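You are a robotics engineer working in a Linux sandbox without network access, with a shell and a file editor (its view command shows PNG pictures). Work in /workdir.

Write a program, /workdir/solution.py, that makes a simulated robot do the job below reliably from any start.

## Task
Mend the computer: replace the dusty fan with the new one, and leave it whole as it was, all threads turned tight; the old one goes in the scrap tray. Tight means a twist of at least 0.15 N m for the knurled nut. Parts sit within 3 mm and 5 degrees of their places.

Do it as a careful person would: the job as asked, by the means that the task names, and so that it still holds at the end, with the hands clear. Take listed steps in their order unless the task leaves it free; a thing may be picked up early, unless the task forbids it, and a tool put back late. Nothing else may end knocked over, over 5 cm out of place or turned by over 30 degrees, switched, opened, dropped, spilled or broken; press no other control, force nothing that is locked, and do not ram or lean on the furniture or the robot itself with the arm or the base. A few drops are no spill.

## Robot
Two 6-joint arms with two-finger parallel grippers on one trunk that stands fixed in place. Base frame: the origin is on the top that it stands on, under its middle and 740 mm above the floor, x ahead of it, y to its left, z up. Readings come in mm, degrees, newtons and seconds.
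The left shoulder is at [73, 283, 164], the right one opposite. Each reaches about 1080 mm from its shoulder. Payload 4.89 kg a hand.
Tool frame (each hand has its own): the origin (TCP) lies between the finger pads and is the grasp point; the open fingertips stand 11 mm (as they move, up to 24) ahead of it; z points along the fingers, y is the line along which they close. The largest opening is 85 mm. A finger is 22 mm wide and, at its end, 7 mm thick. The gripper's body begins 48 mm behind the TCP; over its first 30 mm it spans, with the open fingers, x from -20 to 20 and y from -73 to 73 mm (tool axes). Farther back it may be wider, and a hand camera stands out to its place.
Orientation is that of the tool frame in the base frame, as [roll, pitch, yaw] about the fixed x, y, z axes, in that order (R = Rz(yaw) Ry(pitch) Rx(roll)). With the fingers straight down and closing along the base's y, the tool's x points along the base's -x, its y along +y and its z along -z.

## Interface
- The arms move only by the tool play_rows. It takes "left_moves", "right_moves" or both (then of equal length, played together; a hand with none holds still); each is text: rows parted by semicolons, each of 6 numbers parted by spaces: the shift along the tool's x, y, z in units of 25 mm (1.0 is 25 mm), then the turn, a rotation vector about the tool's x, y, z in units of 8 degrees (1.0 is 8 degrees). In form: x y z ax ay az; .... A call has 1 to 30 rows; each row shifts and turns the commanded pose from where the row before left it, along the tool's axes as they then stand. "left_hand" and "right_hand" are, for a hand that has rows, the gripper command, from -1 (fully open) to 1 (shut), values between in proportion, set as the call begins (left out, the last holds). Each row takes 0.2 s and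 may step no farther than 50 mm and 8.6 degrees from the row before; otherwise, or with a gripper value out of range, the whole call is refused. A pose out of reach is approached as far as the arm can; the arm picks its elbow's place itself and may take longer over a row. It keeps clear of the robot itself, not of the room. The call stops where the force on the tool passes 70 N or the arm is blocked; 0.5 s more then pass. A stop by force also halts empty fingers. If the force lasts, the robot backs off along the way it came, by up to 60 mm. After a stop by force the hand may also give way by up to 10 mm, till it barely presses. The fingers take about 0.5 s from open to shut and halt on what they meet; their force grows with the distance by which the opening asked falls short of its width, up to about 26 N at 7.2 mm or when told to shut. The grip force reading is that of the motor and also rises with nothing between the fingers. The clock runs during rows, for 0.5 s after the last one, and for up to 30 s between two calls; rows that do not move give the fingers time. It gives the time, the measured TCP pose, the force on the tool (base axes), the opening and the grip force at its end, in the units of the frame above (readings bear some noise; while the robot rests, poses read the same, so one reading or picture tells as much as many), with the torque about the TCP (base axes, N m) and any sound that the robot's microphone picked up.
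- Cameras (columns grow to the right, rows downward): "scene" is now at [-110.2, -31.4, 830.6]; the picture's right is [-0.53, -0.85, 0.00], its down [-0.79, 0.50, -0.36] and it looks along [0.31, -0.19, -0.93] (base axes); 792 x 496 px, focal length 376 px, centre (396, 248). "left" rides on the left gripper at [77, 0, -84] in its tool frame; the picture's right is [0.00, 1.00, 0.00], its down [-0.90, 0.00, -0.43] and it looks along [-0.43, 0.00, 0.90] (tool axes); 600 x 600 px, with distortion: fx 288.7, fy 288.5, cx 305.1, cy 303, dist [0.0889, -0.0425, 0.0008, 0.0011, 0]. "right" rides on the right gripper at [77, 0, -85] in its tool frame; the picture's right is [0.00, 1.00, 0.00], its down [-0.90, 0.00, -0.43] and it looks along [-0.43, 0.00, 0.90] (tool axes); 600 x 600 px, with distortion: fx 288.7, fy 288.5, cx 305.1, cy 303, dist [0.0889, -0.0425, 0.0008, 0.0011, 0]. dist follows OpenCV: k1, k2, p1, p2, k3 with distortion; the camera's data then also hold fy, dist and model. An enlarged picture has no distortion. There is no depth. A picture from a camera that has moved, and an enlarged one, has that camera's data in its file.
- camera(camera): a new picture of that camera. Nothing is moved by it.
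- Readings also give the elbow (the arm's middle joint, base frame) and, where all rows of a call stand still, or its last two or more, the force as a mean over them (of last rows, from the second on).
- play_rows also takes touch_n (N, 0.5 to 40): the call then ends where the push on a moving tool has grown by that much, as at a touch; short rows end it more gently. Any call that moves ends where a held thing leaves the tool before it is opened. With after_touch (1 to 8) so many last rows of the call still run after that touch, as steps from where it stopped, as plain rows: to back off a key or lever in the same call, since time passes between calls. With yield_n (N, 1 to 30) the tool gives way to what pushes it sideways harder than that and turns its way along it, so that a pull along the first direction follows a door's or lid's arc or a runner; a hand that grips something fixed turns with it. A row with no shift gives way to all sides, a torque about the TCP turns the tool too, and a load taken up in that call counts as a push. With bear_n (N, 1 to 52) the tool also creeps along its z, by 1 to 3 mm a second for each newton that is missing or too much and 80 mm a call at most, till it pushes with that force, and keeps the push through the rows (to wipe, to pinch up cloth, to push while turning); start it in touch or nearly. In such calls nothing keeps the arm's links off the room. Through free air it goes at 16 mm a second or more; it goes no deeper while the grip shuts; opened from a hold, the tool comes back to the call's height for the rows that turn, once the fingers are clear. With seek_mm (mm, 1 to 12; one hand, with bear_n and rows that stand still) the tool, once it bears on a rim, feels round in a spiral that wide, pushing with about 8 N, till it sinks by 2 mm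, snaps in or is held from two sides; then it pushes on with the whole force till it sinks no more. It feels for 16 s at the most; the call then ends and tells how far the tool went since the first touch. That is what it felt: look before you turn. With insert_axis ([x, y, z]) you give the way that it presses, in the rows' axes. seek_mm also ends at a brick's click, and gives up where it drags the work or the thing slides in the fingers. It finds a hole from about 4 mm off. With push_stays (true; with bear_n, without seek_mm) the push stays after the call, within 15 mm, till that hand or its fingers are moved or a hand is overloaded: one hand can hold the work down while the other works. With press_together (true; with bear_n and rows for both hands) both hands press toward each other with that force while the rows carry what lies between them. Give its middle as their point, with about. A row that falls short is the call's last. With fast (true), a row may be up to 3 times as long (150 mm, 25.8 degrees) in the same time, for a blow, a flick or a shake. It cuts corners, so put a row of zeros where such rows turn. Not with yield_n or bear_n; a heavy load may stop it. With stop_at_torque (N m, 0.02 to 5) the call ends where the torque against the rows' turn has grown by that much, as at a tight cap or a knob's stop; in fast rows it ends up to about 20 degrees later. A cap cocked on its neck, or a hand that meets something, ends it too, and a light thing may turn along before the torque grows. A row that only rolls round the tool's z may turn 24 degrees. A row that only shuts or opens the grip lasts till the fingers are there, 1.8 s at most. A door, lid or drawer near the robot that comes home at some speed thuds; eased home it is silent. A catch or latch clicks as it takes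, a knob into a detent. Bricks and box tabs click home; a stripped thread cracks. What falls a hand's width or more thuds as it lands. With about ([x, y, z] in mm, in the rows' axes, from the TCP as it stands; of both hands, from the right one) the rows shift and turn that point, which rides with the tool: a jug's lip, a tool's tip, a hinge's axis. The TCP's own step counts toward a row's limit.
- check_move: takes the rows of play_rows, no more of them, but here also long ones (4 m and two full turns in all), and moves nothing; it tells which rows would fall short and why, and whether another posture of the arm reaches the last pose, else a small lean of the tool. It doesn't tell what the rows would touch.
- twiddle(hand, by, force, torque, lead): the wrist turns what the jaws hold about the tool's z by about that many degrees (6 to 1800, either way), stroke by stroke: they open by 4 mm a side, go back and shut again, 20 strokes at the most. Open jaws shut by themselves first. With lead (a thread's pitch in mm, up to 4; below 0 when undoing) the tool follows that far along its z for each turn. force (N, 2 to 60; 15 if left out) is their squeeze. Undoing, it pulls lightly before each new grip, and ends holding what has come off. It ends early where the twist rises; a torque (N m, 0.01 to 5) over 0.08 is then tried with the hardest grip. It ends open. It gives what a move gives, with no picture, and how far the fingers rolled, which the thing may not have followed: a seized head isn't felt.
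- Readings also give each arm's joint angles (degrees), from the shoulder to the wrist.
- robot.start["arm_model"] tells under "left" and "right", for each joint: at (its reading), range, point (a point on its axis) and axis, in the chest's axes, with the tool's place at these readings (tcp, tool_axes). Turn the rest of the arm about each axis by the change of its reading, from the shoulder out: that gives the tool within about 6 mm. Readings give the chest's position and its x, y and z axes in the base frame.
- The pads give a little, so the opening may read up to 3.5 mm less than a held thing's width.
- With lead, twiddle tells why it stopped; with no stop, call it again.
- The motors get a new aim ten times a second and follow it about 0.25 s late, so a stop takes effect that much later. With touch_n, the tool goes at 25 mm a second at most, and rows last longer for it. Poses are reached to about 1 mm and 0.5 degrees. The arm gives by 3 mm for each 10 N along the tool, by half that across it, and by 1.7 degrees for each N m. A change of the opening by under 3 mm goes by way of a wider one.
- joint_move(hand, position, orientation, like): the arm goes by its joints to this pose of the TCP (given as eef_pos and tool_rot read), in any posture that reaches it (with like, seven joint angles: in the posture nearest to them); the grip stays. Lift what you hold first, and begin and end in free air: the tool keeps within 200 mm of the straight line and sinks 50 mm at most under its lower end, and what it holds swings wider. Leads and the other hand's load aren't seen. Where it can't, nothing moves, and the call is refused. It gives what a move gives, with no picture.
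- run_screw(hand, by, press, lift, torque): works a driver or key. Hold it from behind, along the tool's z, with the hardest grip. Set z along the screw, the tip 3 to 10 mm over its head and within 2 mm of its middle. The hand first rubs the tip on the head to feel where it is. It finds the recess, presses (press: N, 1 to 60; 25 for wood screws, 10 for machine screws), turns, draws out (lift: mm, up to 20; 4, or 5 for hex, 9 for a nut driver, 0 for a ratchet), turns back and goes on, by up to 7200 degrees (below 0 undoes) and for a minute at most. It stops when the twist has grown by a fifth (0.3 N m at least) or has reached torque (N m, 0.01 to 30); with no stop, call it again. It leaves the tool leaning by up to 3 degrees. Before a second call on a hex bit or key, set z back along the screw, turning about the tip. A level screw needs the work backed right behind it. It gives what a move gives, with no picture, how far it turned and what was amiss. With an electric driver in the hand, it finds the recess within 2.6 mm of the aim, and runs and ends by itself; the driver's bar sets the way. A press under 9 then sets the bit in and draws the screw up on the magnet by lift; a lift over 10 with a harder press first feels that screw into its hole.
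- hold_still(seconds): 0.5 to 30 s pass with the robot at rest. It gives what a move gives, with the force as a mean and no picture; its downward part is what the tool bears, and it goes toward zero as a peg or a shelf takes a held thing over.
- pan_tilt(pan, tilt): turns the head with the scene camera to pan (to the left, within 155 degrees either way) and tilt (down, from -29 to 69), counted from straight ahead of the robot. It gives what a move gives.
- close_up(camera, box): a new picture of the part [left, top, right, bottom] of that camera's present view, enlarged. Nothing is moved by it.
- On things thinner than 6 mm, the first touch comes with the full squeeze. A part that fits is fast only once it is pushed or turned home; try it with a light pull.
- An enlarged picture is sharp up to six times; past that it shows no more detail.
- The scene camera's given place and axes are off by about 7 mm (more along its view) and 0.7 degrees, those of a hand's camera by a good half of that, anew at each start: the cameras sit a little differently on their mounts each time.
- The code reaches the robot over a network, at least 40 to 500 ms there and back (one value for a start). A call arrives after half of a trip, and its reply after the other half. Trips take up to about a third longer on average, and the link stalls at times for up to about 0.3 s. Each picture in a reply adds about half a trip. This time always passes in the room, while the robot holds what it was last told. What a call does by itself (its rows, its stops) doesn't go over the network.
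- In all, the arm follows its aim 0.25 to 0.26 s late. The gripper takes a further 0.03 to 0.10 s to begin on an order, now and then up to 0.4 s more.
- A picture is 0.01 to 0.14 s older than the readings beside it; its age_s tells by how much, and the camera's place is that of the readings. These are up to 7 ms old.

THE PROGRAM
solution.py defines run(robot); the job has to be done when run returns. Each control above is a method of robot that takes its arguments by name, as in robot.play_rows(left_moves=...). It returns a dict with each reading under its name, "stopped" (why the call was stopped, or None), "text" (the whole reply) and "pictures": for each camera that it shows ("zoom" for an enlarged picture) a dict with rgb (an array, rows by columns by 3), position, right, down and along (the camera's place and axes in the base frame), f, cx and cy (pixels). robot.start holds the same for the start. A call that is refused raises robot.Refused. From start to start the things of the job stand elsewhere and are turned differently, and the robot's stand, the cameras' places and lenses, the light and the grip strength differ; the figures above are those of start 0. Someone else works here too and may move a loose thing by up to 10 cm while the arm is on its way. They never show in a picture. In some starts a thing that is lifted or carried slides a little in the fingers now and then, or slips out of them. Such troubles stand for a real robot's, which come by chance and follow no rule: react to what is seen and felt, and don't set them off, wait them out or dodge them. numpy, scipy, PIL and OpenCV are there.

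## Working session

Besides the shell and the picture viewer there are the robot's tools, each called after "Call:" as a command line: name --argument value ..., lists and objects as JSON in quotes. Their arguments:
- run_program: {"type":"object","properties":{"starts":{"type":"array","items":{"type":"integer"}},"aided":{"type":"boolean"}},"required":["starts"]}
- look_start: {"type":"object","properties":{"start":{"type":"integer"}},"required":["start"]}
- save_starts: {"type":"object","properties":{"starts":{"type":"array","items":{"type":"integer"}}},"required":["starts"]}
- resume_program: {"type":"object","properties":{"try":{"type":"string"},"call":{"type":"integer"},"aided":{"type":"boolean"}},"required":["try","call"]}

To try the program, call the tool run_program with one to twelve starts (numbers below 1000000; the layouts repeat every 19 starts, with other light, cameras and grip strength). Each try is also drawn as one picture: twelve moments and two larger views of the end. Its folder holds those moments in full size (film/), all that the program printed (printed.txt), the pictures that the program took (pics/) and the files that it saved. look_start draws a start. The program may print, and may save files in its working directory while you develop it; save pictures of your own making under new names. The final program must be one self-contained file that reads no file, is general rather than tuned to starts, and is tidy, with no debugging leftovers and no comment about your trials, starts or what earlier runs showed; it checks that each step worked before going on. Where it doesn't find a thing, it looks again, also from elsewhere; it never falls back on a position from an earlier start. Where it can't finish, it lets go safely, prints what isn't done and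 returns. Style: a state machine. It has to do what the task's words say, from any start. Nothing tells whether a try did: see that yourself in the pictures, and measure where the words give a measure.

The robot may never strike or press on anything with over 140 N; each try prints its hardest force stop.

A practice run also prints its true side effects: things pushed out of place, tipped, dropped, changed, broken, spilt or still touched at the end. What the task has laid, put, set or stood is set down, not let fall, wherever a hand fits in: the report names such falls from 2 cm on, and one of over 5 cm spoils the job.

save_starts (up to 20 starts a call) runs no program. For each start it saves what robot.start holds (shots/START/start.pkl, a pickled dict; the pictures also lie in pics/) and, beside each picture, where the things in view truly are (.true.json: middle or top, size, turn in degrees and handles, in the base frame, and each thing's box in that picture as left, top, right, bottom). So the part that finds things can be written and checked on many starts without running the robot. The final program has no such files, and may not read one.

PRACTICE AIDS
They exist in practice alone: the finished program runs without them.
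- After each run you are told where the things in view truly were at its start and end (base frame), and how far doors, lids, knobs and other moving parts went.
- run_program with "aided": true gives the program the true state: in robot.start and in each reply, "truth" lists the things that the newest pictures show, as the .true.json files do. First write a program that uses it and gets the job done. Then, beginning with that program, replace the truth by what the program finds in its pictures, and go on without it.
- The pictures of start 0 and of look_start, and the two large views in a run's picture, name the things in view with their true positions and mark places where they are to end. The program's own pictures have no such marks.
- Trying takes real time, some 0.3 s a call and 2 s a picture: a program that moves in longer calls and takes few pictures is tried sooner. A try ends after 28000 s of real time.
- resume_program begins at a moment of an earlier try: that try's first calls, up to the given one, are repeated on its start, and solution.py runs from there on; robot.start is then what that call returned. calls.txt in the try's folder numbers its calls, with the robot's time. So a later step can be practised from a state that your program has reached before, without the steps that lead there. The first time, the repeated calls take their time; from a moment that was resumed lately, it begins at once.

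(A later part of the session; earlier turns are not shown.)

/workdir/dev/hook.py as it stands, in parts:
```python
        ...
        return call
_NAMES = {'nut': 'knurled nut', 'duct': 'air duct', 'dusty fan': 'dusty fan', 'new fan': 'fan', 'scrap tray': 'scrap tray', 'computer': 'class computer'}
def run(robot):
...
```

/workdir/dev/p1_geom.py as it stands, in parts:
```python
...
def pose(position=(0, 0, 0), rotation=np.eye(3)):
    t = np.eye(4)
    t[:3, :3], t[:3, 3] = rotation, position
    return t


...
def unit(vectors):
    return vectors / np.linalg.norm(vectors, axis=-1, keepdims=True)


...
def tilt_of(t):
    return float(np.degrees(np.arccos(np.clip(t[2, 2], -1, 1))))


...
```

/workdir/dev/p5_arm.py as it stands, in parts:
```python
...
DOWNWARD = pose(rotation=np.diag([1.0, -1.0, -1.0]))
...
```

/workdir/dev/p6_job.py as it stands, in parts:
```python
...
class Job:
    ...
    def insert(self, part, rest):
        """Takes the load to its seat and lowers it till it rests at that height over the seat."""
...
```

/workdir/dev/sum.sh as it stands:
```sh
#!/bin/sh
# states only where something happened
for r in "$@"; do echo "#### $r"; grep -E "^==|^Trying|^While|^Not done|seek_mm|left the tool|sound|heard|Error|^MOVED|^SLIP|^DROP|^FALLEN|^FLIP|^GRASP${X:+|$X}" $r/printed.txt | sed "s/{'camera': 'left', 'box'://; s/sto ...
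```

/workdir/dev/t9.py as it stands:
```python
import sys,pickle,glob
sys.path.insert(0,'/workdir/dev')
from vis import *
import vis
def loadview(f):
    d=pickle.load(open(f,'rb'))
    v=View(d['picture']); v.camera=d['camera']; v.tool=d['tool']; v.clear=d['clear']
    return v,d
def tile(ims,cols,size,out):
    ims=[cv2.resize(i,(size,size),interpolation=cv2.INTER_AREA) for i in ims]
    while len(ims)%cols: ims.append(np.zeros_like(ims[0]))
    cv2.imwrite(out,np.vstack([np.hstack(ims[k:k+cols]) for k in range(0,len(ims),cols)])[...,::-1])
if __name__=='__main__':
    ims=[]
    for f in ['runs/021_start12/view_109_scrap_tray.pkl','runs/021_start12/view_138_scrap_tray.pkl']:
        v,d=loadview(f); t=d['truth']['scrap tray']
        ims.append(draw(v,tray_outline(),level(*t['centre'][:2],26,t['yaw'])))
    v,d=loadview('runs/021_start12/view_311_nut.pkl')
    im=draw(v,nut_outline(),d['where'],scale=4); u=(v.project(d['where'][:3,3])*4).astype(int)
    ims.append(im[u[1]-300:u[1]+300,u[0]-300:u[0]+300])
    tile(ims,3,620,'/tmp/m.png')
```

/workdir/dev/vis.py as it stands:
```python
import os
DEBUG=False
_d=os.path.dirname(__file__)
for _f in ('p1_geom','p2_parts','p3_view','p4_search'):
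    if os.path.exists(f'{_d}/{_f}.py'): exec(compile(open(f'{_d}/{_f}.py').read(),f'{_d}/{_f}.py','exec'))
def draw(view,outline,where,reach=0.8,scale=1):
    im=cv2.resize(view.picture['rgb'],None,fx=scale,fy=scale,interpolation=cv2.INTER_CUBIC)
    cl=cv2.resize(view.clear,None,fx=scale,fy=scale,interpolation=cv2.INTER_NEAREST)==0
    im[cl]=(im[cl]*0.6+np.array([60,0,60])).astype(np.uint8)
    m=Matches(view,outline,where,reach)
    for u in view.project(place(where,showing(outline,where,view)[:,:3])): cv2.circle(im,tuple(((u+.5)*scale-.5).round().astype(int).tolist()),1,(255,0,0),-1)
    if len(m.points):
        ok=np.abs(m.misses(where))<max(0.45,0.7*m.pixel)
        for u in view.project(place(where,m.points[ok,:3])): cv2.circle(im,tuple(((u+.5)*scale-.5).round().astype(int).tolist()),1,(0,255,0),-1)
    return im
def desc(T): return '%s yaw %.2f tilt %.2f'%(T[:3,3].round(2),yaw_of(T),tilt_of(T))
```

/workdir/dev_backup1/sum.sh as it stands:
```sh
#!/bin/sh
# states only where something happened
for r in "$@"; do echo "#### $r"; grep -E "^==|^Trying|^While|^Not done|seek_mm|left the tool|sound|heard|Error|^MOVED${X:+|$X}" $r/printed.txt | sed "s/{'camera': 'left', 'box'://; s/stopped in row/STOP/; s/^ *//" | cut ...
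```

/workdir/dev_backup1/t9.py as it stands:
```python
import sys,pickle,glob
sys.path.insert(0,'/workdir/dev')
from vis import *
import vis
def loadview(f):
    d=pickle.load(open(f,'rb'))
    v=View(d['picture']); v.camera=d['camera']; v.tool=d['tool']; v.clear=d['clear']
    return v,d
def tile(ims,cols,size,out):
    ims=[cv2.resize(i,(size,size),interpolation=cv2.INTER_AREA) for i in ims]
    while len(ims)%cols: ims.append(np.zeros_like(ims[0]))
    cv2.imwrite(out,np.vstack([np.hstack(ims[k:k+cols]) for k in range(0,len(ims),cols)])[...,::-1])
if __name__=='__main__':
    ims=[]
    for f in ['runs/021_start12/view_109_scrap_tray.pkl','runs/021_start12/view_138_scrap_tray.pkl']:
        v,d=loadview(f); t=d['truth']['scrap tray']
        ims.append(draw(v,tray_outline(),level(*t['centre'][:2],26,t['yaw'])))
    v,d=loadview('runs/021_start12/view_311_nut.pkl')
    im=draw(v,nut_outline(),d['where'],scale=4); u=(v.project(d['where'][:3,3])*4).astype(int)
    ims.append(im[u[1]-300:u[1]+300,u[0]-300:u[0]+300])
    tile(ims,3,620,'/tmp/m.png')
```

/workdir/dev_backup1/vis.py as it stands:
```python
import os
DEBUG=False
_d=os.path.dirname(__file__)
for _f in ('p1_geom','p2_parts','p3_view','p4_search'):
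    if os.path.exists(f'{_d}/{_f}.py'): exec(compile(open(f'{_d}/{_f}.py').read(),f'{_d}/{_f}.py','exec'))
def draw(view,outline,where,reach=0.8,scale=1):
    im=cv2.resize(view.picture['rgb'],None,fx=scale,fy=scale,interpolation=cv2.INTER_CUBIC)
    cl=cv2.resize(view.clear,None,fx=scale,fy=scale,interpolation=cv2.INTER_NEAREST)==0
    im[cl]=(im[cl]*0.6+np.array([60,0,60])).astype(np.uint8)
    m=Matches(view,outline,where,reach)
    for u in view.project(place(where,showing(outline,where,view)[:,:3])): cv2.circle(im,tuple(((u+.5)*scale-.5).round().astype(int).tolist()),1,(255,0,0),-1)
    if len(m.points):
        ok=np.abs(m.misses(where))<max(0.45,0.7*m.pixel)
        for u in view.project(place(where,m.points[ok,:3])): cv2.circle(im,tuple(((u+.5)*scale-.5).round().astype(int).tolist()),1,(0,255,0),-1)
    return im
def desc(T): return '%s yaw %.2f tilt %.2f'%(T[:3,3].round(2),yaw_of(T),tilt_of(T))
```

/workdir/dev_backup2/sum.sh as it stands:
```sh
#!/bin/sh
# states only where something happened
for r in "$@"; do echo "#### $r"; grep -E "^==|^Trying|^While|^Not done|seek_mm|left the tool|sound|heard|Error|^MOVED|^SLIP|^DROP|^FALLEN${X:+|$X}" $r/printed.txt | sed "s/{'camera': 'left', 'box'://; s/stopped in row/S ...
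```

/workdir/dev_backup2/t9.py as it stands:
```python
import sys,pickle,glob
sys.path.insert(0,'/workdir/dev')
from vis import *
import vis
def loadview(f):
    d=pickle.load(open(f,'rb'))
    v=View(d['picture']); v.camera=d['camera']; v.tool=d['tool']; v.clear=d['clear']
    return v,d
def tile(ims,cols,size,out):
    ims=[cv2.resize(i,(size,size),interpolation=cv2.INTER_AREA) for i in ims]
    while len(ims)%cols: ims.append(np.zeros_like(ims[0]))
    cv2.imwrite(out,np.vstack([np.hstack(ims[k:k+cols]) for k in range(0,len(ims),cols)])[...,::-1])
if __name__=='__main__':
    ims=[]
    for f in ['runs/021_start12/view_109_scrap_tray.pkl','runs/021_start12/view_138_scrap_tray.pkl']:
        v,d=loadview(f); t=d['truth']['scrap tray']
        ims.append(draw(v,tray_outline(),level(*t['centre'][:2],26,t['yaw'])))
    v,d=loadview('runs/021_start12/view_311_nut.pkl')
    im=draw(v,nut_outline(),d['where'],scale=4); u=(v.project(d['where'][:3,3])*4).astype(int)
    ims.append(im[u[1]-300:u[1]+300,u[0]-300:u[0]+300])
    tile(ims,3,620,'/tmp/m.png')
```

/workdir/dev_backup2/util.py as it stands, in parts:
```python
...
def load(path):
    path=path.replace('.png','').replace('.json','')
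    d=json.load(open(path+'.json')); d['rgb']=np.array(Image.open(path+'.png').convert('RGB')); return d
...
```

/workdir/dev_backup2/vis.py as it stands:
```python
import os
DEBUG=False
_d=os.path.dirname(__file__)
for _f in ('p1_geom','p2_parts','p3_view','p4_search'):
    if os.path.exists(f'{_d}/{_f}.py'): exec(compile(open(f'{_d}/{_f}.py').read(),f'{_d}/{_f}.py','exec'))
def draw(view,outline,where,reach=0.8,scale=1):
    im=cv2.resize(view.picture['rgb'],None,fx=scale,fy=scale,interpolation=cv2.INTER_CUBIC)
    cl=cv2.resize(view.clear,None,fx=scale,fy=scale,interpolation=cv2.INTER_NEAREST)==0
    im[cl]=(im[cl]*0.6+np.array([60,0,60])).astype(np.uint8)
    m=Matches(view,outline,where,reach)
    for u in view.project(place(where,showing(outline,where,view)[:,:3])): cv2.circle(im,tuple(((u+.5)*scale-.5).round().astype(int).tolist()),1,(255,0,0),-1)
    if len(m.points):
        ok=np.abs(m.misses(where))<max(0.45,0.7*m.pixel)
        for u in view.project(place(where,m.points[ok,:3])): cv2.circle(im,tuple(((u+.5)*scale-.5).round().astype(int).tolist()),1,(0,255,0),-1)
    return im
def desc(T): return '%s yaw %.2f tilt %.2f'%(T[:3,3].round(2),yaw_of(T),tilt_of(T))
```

```bash
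cd /workdir; W=170 N=60 dev/sum.sh runs/028_start*; grep -n "MOVED" -B12 runs/028_start120/printed.txt | cut -c1-170 | head -60
```

```text
#### runs/028_start120
STOW_NUT: FLIPPING nut
STOW_NUT: GRASP nut tilt 180 turn 188 gap 42 held pitch 120 hand tilt 60 at [-13.6  -1.9 -23.5] room 9.7 1s
STOW_NUT: FLIPPING nut
STOW_NUT: FALLEN nut [423.   81.   12.9] yaw -138.2 tilt 86.7 | true ([423.0, 88.0, 13.0], -178.0, 90) [ -7.7 227.8 -39.7] 38s
STOW_NUT: GRASP nut tilt 93 turn 176 gap 42 held pitch 33 hand tilt 60 at [-10.8   0.7   9.8] room 3.2 1s
STOW_NUT: FLIPPING new fan
STOW_NUT: GRASP new fan tilt 180 turn 180 gap 66 held pitch 120 hand tilt 60 at [-11.1   0.  -22. ] room 13.8 1s
STOW_NUT: FLIPPING new fan
STOW_NUT: FALLEN new fan [427.4 -18.9  25.5] yaw -120.8 tilt 89.8 | true ([434.0, -23.0, 25.0], -31.0, 90) [103.  240.7 -27.9] 66s
STOW_NUT: GRASP new fan tilt 90 turn 270 gap 66 held pitch 30 hand tilt 60 at [ 0.  -6.9  5.9] room 15.1 0s
FIT_FAN: FALLEN new fan [429.2 -19.1   0.1] yaw 59.3 tilt 179.7 | true ([429.0, -19.0, 8.0], -31.0, 180) [ 99.5 235.5 -45. ] 76s
FIT_FAN: GRASP new fan tilt 180 turn 0 gap 66 held pitch 120 hand tilt 60 at [ 11.1  -0.  -22. ] room 4.7 1s
FIT_FAN: FALLEN new fan [466.6  -6.3  24.9] yaw -42.3 tilt 90.1 | true ([463.0, -12.0, 25.0], -31.0, 90) [ 91.7 269.5 -28. ] 65s
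FIT_FAN: GRASP new fan tilt 90 turn 180 gap 66 held pitch 30 hand tilt 60 at [-6.9 -0.   5.9] room 14.4 1s
FIT_DUCT: Trying to fit the duct: the duct has moved.
FIT_NUT: MOVED computer leaflet [544.0, 474.0, 133.0] [558.0, 466.0, 133.0]
FIT_NUT: FALLEN nut [422.9  84.1   0.6] yaw -90.1 tilt 178.0 | true ([423.0, 84.0, 7.0], -142.0, 180) [ -3.7 227.9 -46.1] 5s
FIT_NUT: GRASP nut tilt 178 turn -81 gap 42 held pitch 118 hand tilt 60 at [  1.9 -14.1 -22.9] room 3.9 1s
FIT_NUT: FALLEN nut [431.1  81.4  12.2] yaw 172.2 tilt 94.0 | true ([424.0, 82.0, 12.0], -98.0, 90) [ -1.5 229.6 -40.7] 34s
FIT_NUT: GRASP nut tilt 94 turn 180 gap 42 held pitch 34 hand tilt 60 at [-11.7   0.    9.6] room 3.8 1s
FIT_NUT: MOVED computer leaflet [558.0, 470.0, 133.0] [558.0, 476.0, 133.0]
FIT_NUT: Trying to set the nut on its stud: the nut has moved.
FIT_NUT: FALLEN nut [431.3  81.1  12.7] yaw -51.2 tilt 88.5 | true ([424.0, 82.0, 12.0], -98.0, 90) [ -1.5 229.  -41. ] 33s
FIT_NUT: GRASP nut tilt 88 turn 151 gap 42 held pitch 43 hand tilt 52 at [-24.9   5.    8.3] room 3.6 1s
FIT_NUT: MOVED computer leaflet [558.0, 476.0, 133.0] [560.0, 477.0, 135.0]
FIT_NUT: MOVED computer leaflet [560.0, 477.0, 135.0] [570.0, 470.0, 150.0]
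FIT_NUT: MOVED computer leaflet [569.0, 469.0, 150.0] [566.0, 469.0, 149.0]
FIT_NUT: MOVED computer leaflet [566.0, 469.0, 149.0] [568.0, 469.0, 150.0]
FIT_NUT: Trying to set the nut on its stud: the fingers have missed the nut.
FIT_NUT: MOVED computer leaflet [568.0, 469.0, 150.0] [542.0, 464.0, 135.0]
FIT_NUT: FALLEN nut [400.6  75.1  14.4] yaw 116.9 tilt 1.7 | true ([400.0, 75.0, 7.0], 36.0, 0) [  5.6 205.1 -46. ] 22s
FIT_NUT: GRASP nut tilt 2 turn 233 gap 42 held pitch -0 hand tilt 2 at [ 0.  0. 14.] room 5.8 1s
#### runs/028_start121
STOW_NUT: FLIPPING nut
STOW_NUT: GRASP nut tilt 180 turn 206 gap 42 held pitch 120 hand tilt 60 at [-12.4  -5.9 -23.5] room 9.6 1s
STOW_NUT: FLIPPING nut
STOW_NUT: FALLEN nut [432.7 131.5  12.6] yaw -67.7 tilt 86.6 | true ([434.0, 138.0, 13.0], 170.0, 90) [ -9.6 238.  -40.1] 38s
STOW_NUT: GRASP nut tilt 93 turn -178 gap 42 held pitch 33 hand tilt 60 at [-11.2  -0.4   9.8] room 3.2 1s
STOW_NUT: FLIPPING new fan
STOW_NUT: GRASP new fan tilt 180 turn 0 gap 66 held pitch 120 hand tilt 60 at [ 11.1  -0.  -22. ] room 14.0 1s
STOW_NUT: FLIPPING new fan
STOW_NUT: FALLEN new fan [426.5  30.6  24.9] yaw 159.0 tilt 89.8 | true ([434.0, 29.0, 25.0], -83.0, 90) [ 98.9 241.5 -28. ] 87s
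STOW_NUT: GRASP new fan tilt 90 turn 180 gap 66 held pitch 30 hand tilt 60 at [-6.9  0.   5.9] room 14.4 1s
FIT_FAN: FALLEN new fan [435.1  29.3   0.1] yaw 168.6 tilt 179.8 | true ([435.0, 29.0, 8.0], 169.0, 180) [ 98.8 243.  -45.1] 82s
FIT_FAN: GRASP new fan tilt 180 turn 180 gap 66 held pitch 120 hand tilt 60 at [-11.2   0.  -21.9] room 4.7 1s
FIT_FAN: FALLEN new fan [500.2  40.8  25.6] yaw 13.3 tilt 89.5 | true ([493.0, 42.0, 25.0], 76.0, 90) [ 84.7 299.9 -27.8] 83s
FIT_FAN: GRASP new fan tilt 90 turn 180 gap 66 held pitch 30 hand tilt 60 at [-6.8  0.   6. ] room 15.0 0s
FIT_FAN: Trying to fit the new fan: the new fan is not in its seat.
FIT_FAN: FALLEN new fan [195.8 162.3  50. ] yaw 88.7 tilt 0.1 | true ([196.0, 162.0, 43.0], -91.0, 0) [-28.    0.2 -10. ] 83s
FIT_NUT: FALLEN nut [435.9 128.4   0.2] yaw 168.2 tilt 178.8 | true ([436.0, 129.0, 7.0], 166.0, 180) [ -0.8 241.  -46. ] 34s
FIT_NUT: GRASP nut tilt 179 turn -46 gap 42 held pitch 119 hand tilt 60 at [  9.7 -10.2 -23.2] room 3.8 1s
FIT_NUT: FALLEN nut None | true ([439.0, 129.0, 13.0], 124.0, 90) [ -0.9 244.1 -39.9] 37s
FIT_NUT: FALLEN nut [434.  123.7  13.5] yaw 128.2 tilt 88.2 | true ([439.0, 129.0, 13.0], 124.0, 90) [ -0.9 244.1 -39.9] 40s
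FIT_NUT: GRASP nut tilt 88 turn -154 gap 42 held pitch 43 hand tilt 45 at [-10.   -4.9   7.9] room 2.5 1s
FIT_NUT: FALLEN nut [433.7 130.1  13.7] yaw 120.9 tilt 1.6 | true ([434.0, 130.0, 7.0], 66.0, 0) [ -1.9 239.1 -45.9] 21s
FIT_NUT: GRASP nut tilt 2 turn 138 gap 42 held pitch 0 hand tilt 2 at [ 0.  0. 14.] room 6.4 1s
522-      #334 t=752 rows2  -> [195.0, 83.9, 78.6] [179.9, -0.6, 89.3] F[0.2, 0.6, -0.1] Tz0.00 gap 56.6 j6 -44 
523-      #335 t=755 rows10 {'touch_n': 6} -> [194.5, 84.0, 61.4] [-179.9, -0.3, 89.3] F[0.1, 0.0, -0.2] Tz0.00 gap 56.6 j6 -44 ['stopped in row 10 (left hand): the force
524-      #336 t=757 rows2 {'touch_n': 6} -> [194.5, 84.8, 61.3] [-179.9, -0.4, 89.3] F[0.8, 0.1, -0.1] Tz-0.02 gap 56.6 j6 -44 ['stopped in row 2 (left hand): the force 
525-      #337 t=758 rows3 {'left_hand': -0.6941176470588235} -> [194.5, 84.8, 61.3] [-179.9, -0.3, 89.3] F[-0.5, 0.1, -0.2] Tz-0.01 gap 72.3 j6 -44 
526-      #338 t=761 rows7  -> [194.8, 84.9, 149.2] [179.9, -0.1, 89.3] F[-0.5, -0.2, -0.4] Tz-0.01 gap 72.3 j6 -44 
527-      #339 close_up {'camera': 'left', 'box': [121, 19, 559, 456]}
528-     tint computer 0.270 0.424 0.306 share 0.97
529-    see computer ok: [195.1  84.1  53.1] yaw -91.0 tilt 0.0 share 0.97 n 330 | true [213.0, 82.0, 37.0] -91.0 tilt 0
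530-      #340 close_up {'camera': 'left', 'box': [187, 154, 425, 392]}
531-     tint duct 0.336 0.337 0.328 share 0.95
532-    see duct ok: [194.5  84.8  53.1] yaw -90.8 tilt 0.3 share 0.95 n 174 | true [195.0, 85.0, 46.0] -91.0 tilt 0
533-== FIT_NUT after call 340 t=761
534:MOVED computer leaflet [544.0, 474.0, 133.0] [558.0, 466.0, 133.0]
--
581-      #377 close_up {'camera': 'left', 'box': [194, 172, 413, 391]}
582-      #378 t=852 rows14  -> [435.6, 125.8, 224.8] [179.7, -0.1, 83.3] F[0.8, -0.6, 0.3] Tz-0.03 gap 42.0 j6 -75 
583-      #379 close_up {'camera': 'left', 'box': [194, 171, 413, 391]}
584-     tint nut 0.321 0.330 0.349 share 0.72
585-    see nut ok: [431.1  81.4  12.2] yaw 172.2 tilt 94.0 share 0.72 n 314 | true [424.0, 82.0, 12.0] -98.0 tilt 90
586-FALLEN nut [431.1  81.4  12.2] yaw 172.2 tilt 94.0 | true ([424.0, 82.0, 12.0], -98.0, 90) [ -1.5 229.6 -40.7] 34s
587-      #380 t=885 rows11  -> [194.2, 84.2, 145.9] [179.6, -0.1, 83.3] F[0.8, 0.8, -0.8] Tz0.03 gap 42.0 j6 -50 
588-      #381 close_up {'camera': 'left', 'box': [97, 4, 543, 450]}
589-     tint computer 0.256 0.442 0.301 share 0.94
590-    see computer ok: [195.   84.2  52.9] yaw -90.9 tilt 0.0 share 0.94 n 323 | true [213.0, 82.0, 37.0] -91.0 tilt 0
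591-GRASP nut tilt 94 turn 180 gap 42 held pitch 34 hand tilt 60 at [-11.7   0.    9.6] room 3.8 1s
592-      #382 t=892 rows21 {'left_hand': 0.0117647058823529} -> [459.7, 78.8, 69.4] [-179.9, -59.9, 172.6] F[-0.6, 0.4, -0.4] Tz-0.03 gap 42.3 j6 7 
593:MOVED computer leaflet [558.0, 470.0, 133.0] [558.0, 476.0, 133.0]
--
617-      #397 t=923 rows6  -> [477.3, 75.3, 224.9] [-179.9, 0.1, -7.1] F[-0.5, -0.3, -0.4] Tz-0.02 gap 85.2 j6 -162 
618-      #398 close_up {'camera': 'left', 'box': [196, 172, 415, 391]}
619-      #399 t=927 rows14  -> [437.0, 124.7, 225.8] [180.0, 0.0, 82.7] F[-0.2, -0.2, -0.8] Tz-0.01 gap 85.2 j6 -76 
620-      #400 close_up {'camera': 'left', 'box': [196, 170, 414, 389]}
621-     tint nut 0.315 0.331 0.354 share 0.69
622-    see nut ok: [431.3  81.1  12.7] yaw -51.2 tilt 88.5 share 0.69 n 315 | true [424.0, 82.0, 12.0] -98.0 tilt 90
623-FALLEN nut [431.3  81.1  12.7] yaw -51.2 tilt 88.5 | true ([424.0, 82.0, 12.0], -98.0, 90) [ -1.5 229.  -41. ] 33s
624-      #401 t=960 rows11  -> [195.8, 83.2, 147.6] [179.9, 0.0, 82.7] F[-0.4, 0.1, -1.0] Tz0.03 gap 85.2 j6 -51 
625-      #402 close_up {'camera': 'left', 'box': [96, 1, 540, 445]}
626-     tint computer 0.271 0.423 0.306 share 0.94
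627-    see computer ok: [195.   84.   52.9] yaw -90.9 tilt 0.0 share 0.94 n 348 | true [213.0, 82.0, 37.0] -91.0 tilt 0
628-GRASP nut tilt 88 turn 151 gap 42 held pitch 43 hand tilt 52 at [-24.9   5.    8.3] room 3.6 1s
629:MOVED computer leaflet [558.0, 476.0, 133.0] [560.0, 477.0, 135.0]
630-      #403 t=967 rows18 {'left_hand': 0.0117647058823529} -> [452.9, 88.4, 96.0] [-141.2, -37.7, 144.9] F[-0.1, 0.2, 0.2] Tz-0.02 gap 42.2 j6 -19 ['the left forearm l
631:MOVED computer leaflet [560.0, 477.0, 135.0] [570.0, 470.0, 150.0]
632-      #404 t=970 rows10 {'touch_n': 3} -> [452.3, 88.8, 46.5] [-141.1, -37.8, 144.8] F[1.4, 0.6, 0.5] Tz0.02 gap 42.2 j6 -19 ['the left forearm leant on something, up
633-      #405 close_up {'camera': 'left', 'box': [216, 238, 408, 431]}
634-     tint nut 0.322 0.329 0.349 share 0.74
635-    see nut ok: [431.2  81.2  13.4] yaw -49.5 tilt 88.5 share 0.74 n 74 | true [424.0, 82.0, 12.0] -98.0 tilt 90
636-      #406 t=971 rows2  -> [452.3, 89.0, 47.9] [-141.2, -37.8, 144.8] F[0.1, -1.1, 0.5] Tz0.01 gap 42.6 j6 -19 ['the left forearm leant on something, up to 4 N', 'har
637-      #407 t=972 rows2  -> [451.3, 89.0, 47.7] [-141.2, -37.8, 144.8] F[0.4, 0.6, -0.6] Tz0.00 gap 42.4 j6 -19 ['hardest press of base, trunk or arm so far: 68 N']
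638:MOVED computer leaflet [569.0, 469.0, 150.0] [566.0, 469.0, 149.0]
639-      #408 t=975 rows8 {'touch_n': 3} -> [439.3, 86.0, 37.8] [-141.2, -37.8, 144.8] F[0.2, 0.2, -0.8] Tz0.03 gap 42.4 j6 -18 ['the left forearm leant on something, up
640-      #409 close_up {'camera': 'left', 'box': [205, 250, 417, 463]}
641-     tint nut 0.320 0.330 0.350 share 0.72
642-    see nut ok: [431.   80.8  11.6] yaw -48.3 tilt 88.5 share 0.72 n 71 | true [424.0, 82.0, 12.0] -98.0 tilt 90
643-      #410 t=976 rows2  -> [439.4, 85.9, 37.8] [-141.2, -37.8, 144.8] F[0.3, -0.7, -0.4] Tz0.00 gap 42.4 j6 -18 ['the left forearm leant on something, up to 5 N', 'ha
644-      #411 t=978 rows2  -> [439.0, 85.8, 36.9] [-141.2, -37.7, 144.8] F[-0.9, -0.1, -0.2] Tz-0.01 gap 42.4 j6 -18 ['the left forearm leant on something, up to 4 N', '
645:MOVED computer leaflet [566.0, 469.0, 149.0] [568.0, 469.0, 150.0]
646-      #412 t=979 rows2  -> [440.0, 84.8, 36.6] [-141.2, -37.8, 144.8] F[0.0, 0.3, -0.4] Tz-0.01 gap 42.8 j6 -18 ['hardest press of base, trunk or arm so far: 68 N']
647-      #413 t=980 rows2  -> [439.0, 85.0, 36.5] [-141.2, -37.8, 144.8] F[0.2, 0.8, -0.1] Tz-0.02 gap 42.4 j6 -18 ['hardest press of base, trunk or arm so far: 68 N']
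648-      #414 t=981 rows3 {'left_hand': 1.0} -> [438.9, 84.9, 35.8] [-140.6, -37.5, 144.5] F[0.1, -0.1, 0.2] Tz0.05 gap 0.0 j6 -19 ['the left forearm leant on something,
```

```bash
cd /workdir; grep -n "leant\|hardest" runs/028_start120/printed.txt | awk '!s[substr($0,index($0,"hardest"))]++' | cut -c1-330 | head -12; echo; grep -c "leant\|hardest" runs/02[3-8]*/printed.txt | grep -v ":0"; L=$(grep -n "leant\|hardest" runs/028_start120/printed.txt | head -1 | cut -d: -f1); sed -n "$((L-6)),$((L+3))p" runs/028_start120/printed.txt | cut -c1-260; python3 - <<'E'
import pickle,numpy as np
s=pickle.load(open(sorted(__import__('glob').glob('/workdir/shots/*/start.pkl'))[0],'rb'))
m=s['arm_model']['left']
for k,v in m.items(): print(k,v)
E
```

```text
351:      #235 t=546 rows7 {'touch_n': 3} -> [448.1, 14.0, 36.9] [179.4, -60.1, -120.0] F[0.9, 0.4, -0.3] Tz0.01 gap 65.9 j6 54 ['the left forearm leant on something, up to 5 N']
386:      #260 t=631 rows11 {'touch_n': 3} -> [481.2, 18.4, 45.5] [-179.8, -59.9, -120.7] F[-0.2, -0.5, 0.7] Tz-0.01 gap 65.7 j6 52 ['the left forearm leant on something, up to 15 N']
390:      #262 t=633 rows2  -> [481.6, 18.2, 44.1] [-179.8, -59.9, -120.8] F[-1.0, 0.2, 0.6] Tz-0.03 gap 65.7 j6 52 ['the left forearm leant on something, up to 17 N']
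391:      #263 t=634 rows2  -> [480.9, 18.3, 44.0] [-180.0, -59.9, -120.6] F[0.0, -0.1, 0.2] Tz0.02 gap 65.7 j6 52 ['the left forearm leant on something, up to 16 N']
392:      #264 t=638 rows14 {'touch_n': 3} -> [469.3, -1.0, 31.3] [-179.9, -59.9, -120.7] F[0.6, 0.4, 0.5] Tz-0.02 gap 65.7 j6 55 ['the left forearm leant on something, up to 17 N']
396:      #266 t=640 rows3 {'left_hand': 1.0} -> [468.6, -0.9, 30.6] [-179.6, -59.7, -121.0] F[0.0, 0.3, 0.3] Tz0.00 gap 49.8 j6 55 ['the left forearm leant on something, up to 11 N']
397:      #267 t=642 rows5 {'touch_n': 12} -> [468.4, -1.8, 44.1] [-179.6, -59.8, -120.9] F[-0.7, -0.3, 0.0] Tz0.04 gap 49.8 j6 55 ['the left forearm leant on something, up to 7 N']
594:      #383 t=894 rows8 {'touch_n': 3} -> [457.4, 77.7, 34.4] [-179.9, -59.9, 172.5] F[-0.2, -0.9, 0.5] Tz0.01 gap 41.8 j6 7 ['the left forearm leant on something, up to 7 N']
630:      #403 t=967 rows18 {'left_hand': 0.0117647058823529} -> [452.9, 88.4, 96.0] [-141.2, -37.7, 144.9] F[-0.1, 0.2, 0.2] Tz-0.02 gap 42.2 j6 -19 ['the left forearm leant on something, up to 9 N']
632:      #404 t=970 rows10 {'touch_n': 3} -> [452.3, 88.8, 46.5] [-141.1, -37.8, 144.8] F[1.4, 0.6, 0.5] Tz0.02 gap 42.2 j6 -19 ['the left forearm leant on something, up to 69 N', 'hardest press of base, trunk or arm so far: 68 N']
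711:      #454 t=1071 rows6 {'touch_n': 6} -> [193.2, 52.0, 82.4] [-179.9, 0.9, -9.8] F[-1.1, 0.6, 0.4] Tz0.00 gap 24.2 j6 -140 ['hardest press of base, trunk or arm so far: 68 N', 'stopped in row 6 (left hand): the force on the tool changed by as much as was asked; the commanded pose now li']
811:      #516 t=1185 rows30 {'stop_at_torque': 0.25} -> [193.5, 52.5, 80.3] [180.0, 0.0, 112.1] F[0.7, -1.1, -0.1] Tz-0.15 gap 24.5 j6 -18 ['hardest press of base, trunk or arm so far: 68 N', 'stopped in row 21 (left hand): the torque grew by the amount asked; the commanded pose is now the measured one']

runs/025_start112/printed.txt:44
runs/025_start117/printed.txt:32
runs/028_start120/printed.txt:114
      #232 t=538 rows12  -> [194.1, 84.3, 149.4] [-179.9, 0.0, -69.8] F[0.0, 0.2, 0.0] Tz-0.02 gap 61.8 j6 157 
      #233 close_up {'camera': 'left', 'box': [92, 0, 543, 451]}
     tint computer 0.244 0.451 0.306 share 0.99
    see computer ok: [195.   84.2  53. ] yaw -91.0 tilt 0.0 share 0.99 n 346 | true [213.0, 82.0, 37.0] -91.0 tilt 0
GRASP new fan tilt 180 turn 0 gap 66 held pitch 120 hand tilt 60 at [ 11.1  -0.  -22. ] room 4.7 1s
      #234 t=544 rows16 {'left_hand': -0.5529411764705883} -> [447.9, 13.6, 70.9] [179.5, -60.1, -120.2] F[-0.4, -0.4, 0.6] Tz0.00 gap 65.9 j6 54 
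      #235 t=546 rows7 {'touch_n': 3} -> [448.1, 14.0, 36.9] [179.4, -60.1, -120.0] F[0.9, 0.4, -0.3] Tz0.01 gap 65.9 j6 54 ['the left forearm leant on something, up to 5 N']
      #236 close_up {'camera': 'left', 'box': [183, 233, 422, 472]}
     tint new fan 0.325 0.328 0.347 share 0.96
    see new fan ok: [429.  -19.6  -1.1] yaw 59.2 tilt 179.8 share 0.96 n 180 | true [429.0, -19.0, 8.0] -31.0 tilt 180
at [-5.42, -13.16, 0.0, 114.56, 101.43, 90.0, -5.45]
range [[-170.0, 170.0], [-95.0, 112.0], [0.0, 0.0], [2.0, 164.0], [-66.0, 273.0], [-170.0, 170.0], [-175.0, 175.0]]
point [[60.0, 420.0, 0.0], [73.0, 282.6, 0.0], [73.0, 282.6, 0.0], [-35.7, 403.9, 413.9], [346.9, 440.2, 336.4], [358.9, 313.7, 336.4], [458.5, 323.2, 236.4]]
axis [[0.0, 0.0, -1.0], [-0.0944, 0.9955, 0.0], [0.0, 0.0, 0.0], [-0.0944, 0.9955, 0.0], [0.0944, -0.9955, 0.0], [0.9955, 0.0944, 0.0005], [-0.0005, -0.0001, 1.0]]
slides [False, False, False, False, False, False, False]
tcp [458.5, 323.2, 94.4]
tool_axes [[-1.0, 0.0006, -0.0005], [0.0006, 1.0, 0.0001], [0.0005, 0.0001, -1.0]]
```

View /workdir/runs/028_start120/film.png

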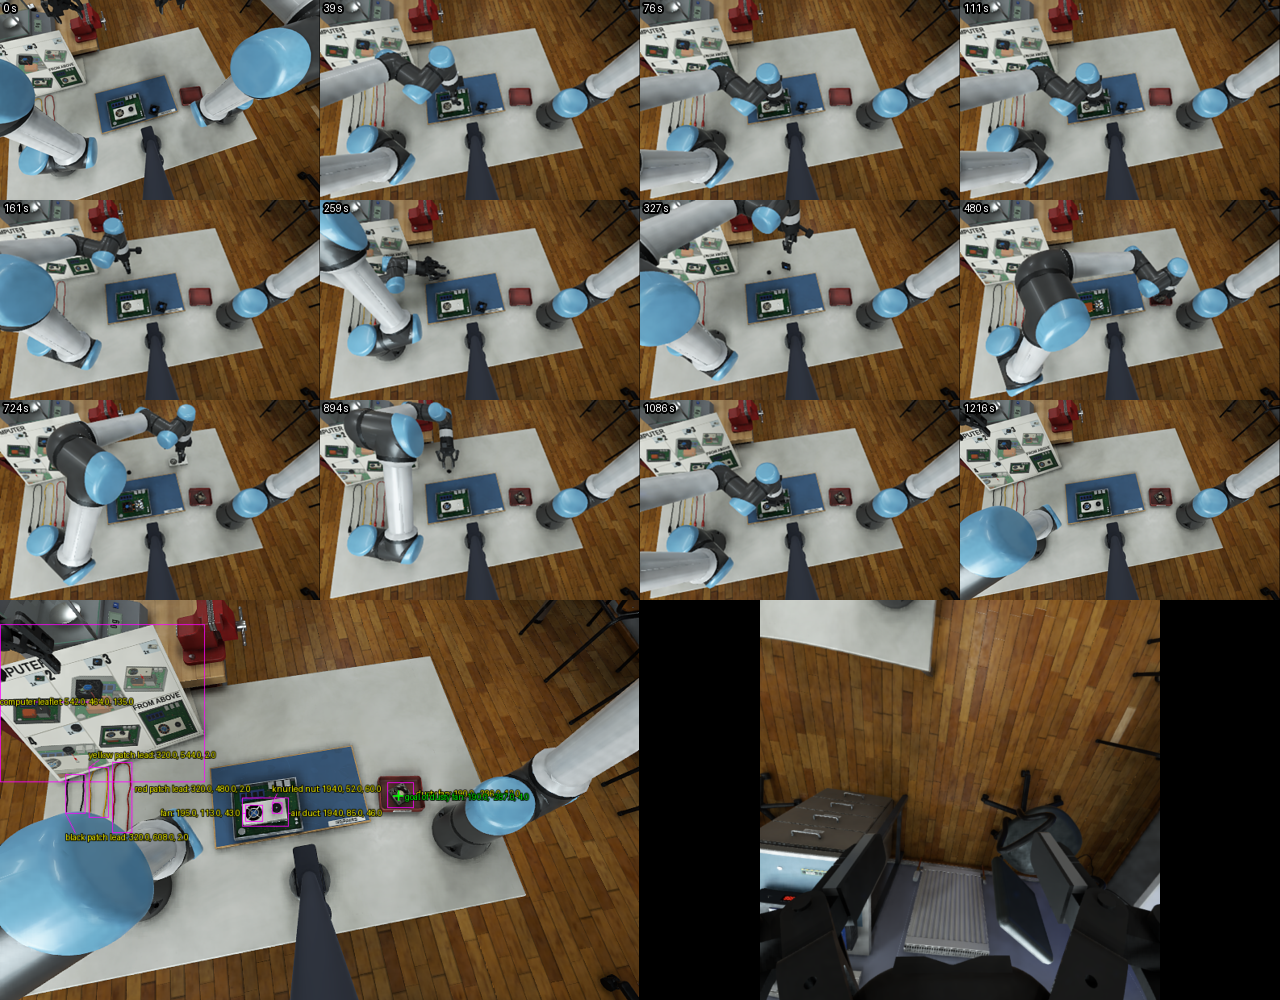

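```bash
cd /workdir; grep -h "leant" runs/025_start11[27]/printed.txt | cut -c1-260 | sed -n '1p;5p;9p;14p'; cat > dev/t29.py <<'E'
import os, sys; sys.path.insert(0,'/workdir/dev')
from t9 import *
import json,re
np.set_printoptions(suppress=True,precision=0,linewidth=200)
rows={}
for f in sorted(glob.glob('shots/*/pics/*scene.true.json'))[:19]:
    T=json.load(open(f)); T=T if isinstance(T,list) else T.get('things',T)
    T={t['name']:t for t in T}
    c=T['class computer']['centre']
    for n,t in T.items():
        if 'centre' in t and t['centre'][2]+t['size'][2]/2>40 and n not in('class computer','air duct','knurled nut','dusty fan'):
            rows.setdefault(n,[]).append(np.r_[np.subtract(t['centre'],[c[0],c[1],0]),t['size'],t['yaw'],t.get('tilt',0),c[:2]])
for n,r in rows.items():
    r=np.array(r); print(n,len(r),r.min(0),r.max(0))
E
python3 dev/t29.py; ls shots | head -30 | tr '\n' ' '
```

```text
0 1 10 11 12 13 14 15 16 17 18 2 3 4 5 6 7 8 9 Traceback (most recent call last):
  File "/workdir/dev/t29.py", line 11, in <module>
    if 'centre' in t and t['centre'][2]+t['size'][2]/2>40 and n not in('class computer','air duct','knurled nut','dusty fan'):
                                        ~^^^^^^^^
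KeyError: 'size'
```

View /workdir/start0/pics/000_scene.png

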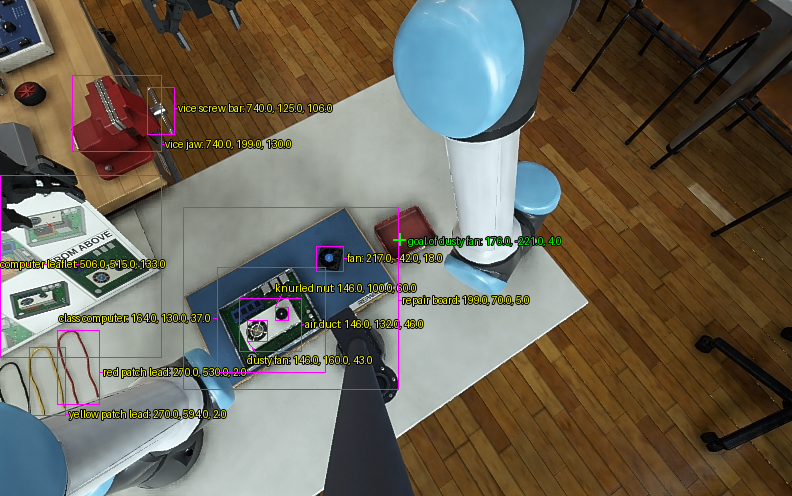

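```bash
cd /workdir; sed -i "s/if 'centre' in t and t/if 'size' in t and 'centre' in t and t/" dev/t29.py; python3 dev/t29.py; grep -h "leant\|hardest" runs/025_start11[27]/printed.txt | cut -c1-300 | sed -n '1p;2p;45p;46p'; cat > dev/t30.py <<'E'
import os, sys; sys.path.insert(0,'/workdir/dev')
from t9 import *
import re
np.set_printoptions(suppress=True,precision=0,linewidth=200)
base=np.array([60,420.])
def forearm(tool):
    w2=tool[:3,3]-242*tool[:3,2]; x,y=w2[:2]-base
    h=np.arctan2(y,x)+np.arcsin(134/np.hypot(x,y)); n=np.array([-np.sin(h),np.cos(h),0])
    return w2, w2+127*n+100*unit(np.cross(n,tool[:3,2]))
for f in sys.argv[1:]:
    c=None; rows=[]
    for l in open(f+'/printed.txt'):
        m=re.search(r'see computer ok: \[(.*?)\]',l)
        if m: c=np.array(m[1].split(),float)
        m=re.search(r'#(\d+) t=.* -> (\[.*?\]) (\[.*?\]) F',l)
        if m and c is not None:
            t=pose(eval(m[2]),Rotation.from_euler('xyz',eval(m[3]),degrees=True).as_matrix()); w2,e=forearm(t)
            rows.append((m[1],t[:3,3]-[*c[:2],0],e-[*c[:2],0],'leant' in l,tilt_of(t@DOWNWARD)))
    last=None
    for r in rows:
        if r[2][2]<340 and (r[2][0]>150 or r[3]):
            k=tuple((r[2]/25).round())
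            if k!=last: print(f,r[0],r[1],'forearm end',r[2],'tilt %.0f'%r[4],'LEANT' if r[3] else '')
            last=k
E
python3 dev/t30.py runs/028_start120 runs/028_start121 | cut -c5- | head -70
```

```text
      #468 t=820 rows15  -> [508.0, 296.3, 92.3] [178.8, -0.3, -179.1] F[-0.2, 0.0, 1.1] Tz-0.02 gap 86.1 j6 0 ['stops so far: 1, the hardest at 77 N', 'stopped in row 15 (left hand): the force on the tool passed its limit at 77 N (the readings are from after the']
      #469 t=821 rows3 {'left_hand': -1.0} -> [507.0, 296.8, 93.1] [178.8, -0.4, -179.0] F[-0.9, 0.0, -0.1] Tz-0.01 gap 84.9 j6 0 ['stops so far: 1, the hardest at 77 N']
      #481 t=883 rows15  -> [518.2, 319.6, 112.3] [178.0, -0.2, -178.6] F[-3.5, 0.1, 4.1] Tz0.05 gap 86.0 j6 -2 ['stops so far: 1, the hardest at 77 N', 'stopped in row 15 (left hand): the force on the tool passed its limit at 77 N (the readings are from after the']
      #482 t=884 rows3 {'left_hand': -1.0} -> [518.2, 319.8, 112.3] [178.0, -0.3, -178.7] F[-3.5, 0.2, 4.7] Tz0.02 gap 85.7 j6 -2 ['stops so far: 1, the hardest at 77 N']Traceback (most recent call last):
  File "/workdir/dev/t29.py", line 9, in <module>
    c=T['class computer']['centre']
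      ~^^^^^^^^^^^^^^^^^^
KeyError: 'class computer'
Traceback (most recent call last):
  File "/workdir/dev/t30.py", line 18, in <module>
    rows.append((m[1],t[:3,3]-[*c[:2],0],e-[*c[:2],0],'leant' in l,tilt_of(t@DOWNWARD)))
                                                                             ^^^^^^^^
NameError: name 'DOWNWARD' is not defined
```

```bash
cd /workdir; sed -i "s/    c=T\['class computer'\]/    if 'class computer' not in T: continue\n    c=T['class computer']/" dev/t29.py; python3 dev/t29.py; sed -i 's/^base=/DOWNWARD=pose(rotation=np.diag([1.,-1,-1]))\nbase=/' dev/t30.py; python3 dev/t30.py runs/028_start120 runs/028_start121 | cut -c10- | head -70
```

```text
computer leaflet 3 [335. 385. 133. 420. 193. 265. -91.   0. 164.  30.] [342. 394. 133. 420. 193. 265. -90.   0. 214. 130.]
start120 78 [227.   0.  61.] forearm end [196. 159. 302.] tilt 0 
start120 79 [228.   1.  42.] forearm end [196. 160. 283.] tilt 0 
start120 83 [229.  -0.  71.] forearm end [197. 159. 313.] tilt 0 
start120 85 [228.   0.  70.] forearm end [197. 157. 312.] tilt 0 
start120 97 [229. -18.  58.] forearm end [241.  17. 303.] tilt 30 
start120 98 [229. -18.  40.] forearm end [241.  18. 285.] tilt 30 
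start120 102 [229. -17.  76.] forearm end [241.  18. 321.] tilt 30 
start120 124 [228. -10.  61.] forearm end [236.  26. 305.] tilt 30 
start120 125 [228. -10.  38.] forearm end [236.  27. 282.] tilt 30 
start120 129 [228.  -9.  75.] forearm end [236.  28. 319.] tilt 30 
start120 133 [   9. -169.   72.] forearm end [ 254. -154.  279.] tilt 60 
start120 134 [   9. -169.   48.] forearm end [ 255. -154.  254.] tilt 60 
start120 137 [ -14. -155.   30.] forearm end [ 233. -141.  237.] tilt 60 
start120 139 [ -14. -155.   31.] forearm end [ 233. -141.  238.] tilt 60 
start120 159 [ 270. -126.   96.] forearm end [482. -99. 303.] tilt 60 
start120 160 [ 270. -125.   46.] forearm end [482. -99. 253.] tilt 60 
start120 162 [ 250. -114.   33.] forearm end [463. -87. 240.] tilt 60 
start120 164 [ 251. -114.   32.] forearm end [463. -88. 239.] tilt 60 
start120 165 [ 250. -114.   32.] forearm end [462. -88. 239.] tilt 60 
start120 166 [ 251. -114.   46.] forearm end [463. -88. 253.] tilt 60 
start120 189 [ 250. -241.   53.] forearm end [267. -77. 293.] tilt 1 
start120 190 [ 250. -241.   36.] forearm end [267. -78. 277.] tilt 1 
start120 194 [ 251. -241.   69.] forearm end [270. -80. 311.] tilt 0 
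start120 234 [253. -71.  71.] forearm end [299. 250. 244.] tilt 60 
start120 235 [253. -70.  37.] forearm end [299. 250. 209.] tilt 60 LEANT
start120 238 [240. -94.  21.] forearm end [289. 230. 189.] tilt 60 
start120 242 [ 261. -108.   71.] forearm end [224. -53. 296.] tilt 30 
start120 243 [ 260. -108.   50.] forearm end [223. -53. 276.] tilt 30 
start120 245 [ 261. -109.   37.] forearm end [224. -53. 262.] tilt 30 
start120 247 [ 261. -107.  100.] forearm end [223. -52. 325.] tilt 30 
start120 259 [285. -66.  96.] forearm end [329. 254. 270.] tilt 60 
start120 260 [286. -66.  46.] forearm end [329. 253. 220.] tilt 60 LEANT
start120 264 [274. -85.  31.] forearm end [320. 237. 202.] tilt 60 LEANT
start120 267 [273. -86.  44.] forearm end [319. 236. 215.] tilt 60 LEANT
start120 268 [ 266. -102.   57.] forearm end [226. -46. 282.] tilt 30 
start120 269 [ 265. -103.   36.] forearm end [226. -47. 261.] tilt 30 
start120 273 [ 266. -102.   75.] forearm end [227. -46. 299.] tilt 30 
start120 275 [269. -97.  76.] forearm end [256.  65. 318.] tilt 0 
start120 277 [268. -97.  70.] forearm end [255.  64. 311.] tilt 0 
start120 278 [268. -97.  37.] forearm end [255.  64. 279.] tilt 0 
start120 281 [269. -99.  36.] forearm end [256.  62. 277.] tilt 0 
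start120 282 [269. -99.  24.] forearm end [256.  63. 265.] tilt 0 
start120 284 [270. -99.  24.] forearm end [256.  62. 265.] tilt 0 
start120 298 [ 252. -241.   89.] forearm end [272. -83. 331.] tilt 0 
start120 300 [ 251. -241.   67.] forearm end [271. -82. 309.] tilt 0 
start120 301 [ 251. -241.   33.] forearm end [271. -82. 275.] tilt 0 
start120 304 [ 251. -243.   68.] forearm end [271. -84. 310.] tilt 0 
start120 308 [ 251. -242.   89.] forearm end [271. -82. 331.] tilt 0 
start120 312 [ 251. -302.   91.] forearm end [ 280. -144.  333.] tilt 0 
start120 314 [ 250. -302.   68.] forearm end [ 280. -144.  310.] tilt 0 
start120 315 [ 250. -302.   33.] forearm end [ 279. -144.  276.] tilt 0 
start120 352 [237.  -6.  80.] forearm end [420.  49. 302.] tilt 54 
start120 353 [263.  -7.  72.] forearm end [468.  96. 279.] tilt 60 
start120 354 [262.  -7.  36.] forearm end [467.  95. 243.] tilt 60 
start120 359 [243.  -2.  25.] forearm end [448. 100. 233.] tilt 60 
start120 364 [243.  -3.  38.] forearm end [448.  99. 245.] tilt 60 
start120 382 [265.  -5.  69.] forearm end [469. 105. 277.] tilt 60 
start120 383 [262.  -6.  34.] forearm end [467. 103. 242.] tilt 60 LEANT
start120 387 [247.  -4.  26.] forearm end [452. 106. 234.] tilt 60 
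start120 390 [247.  -3.  75.] forearm end [452. 107. 283.] tilt 60 
start120 403 [258.   4.  96.] forearm end [403. 201. 319.] tilt 52 LEANT
start120 404 [257.   5.  46.] forearm end [403. 202. 269.] tilt 52 LEANT
start120 408 [244.   2.  38.] forearm end [391. 199. 261.] tilt 52 LEANT
start120 416 [245.   2.  94.] forearm end [391. 200. 316.] tilt 52 
start120 429 [206. -11.  69.] forearm end [181. 148. 311.] tilt 0 
start120 431 [208.  -9.  69.] forearm end [188. 149. 313.] tilt 1 
start120 432 [208.  -9.  40.] forearm end [188. 149. 284.] tilt 1 
start120 434 [207.  -9.  39.] forearm end [187. 150. 283.] tilt 1 
start121 75 [238.   1.  62.] forearm end [190. 155. 304.] tilt 0 
start121 76 [240.  -0.  39.] forearm end [192. 153. 281.] tilt 0 
```

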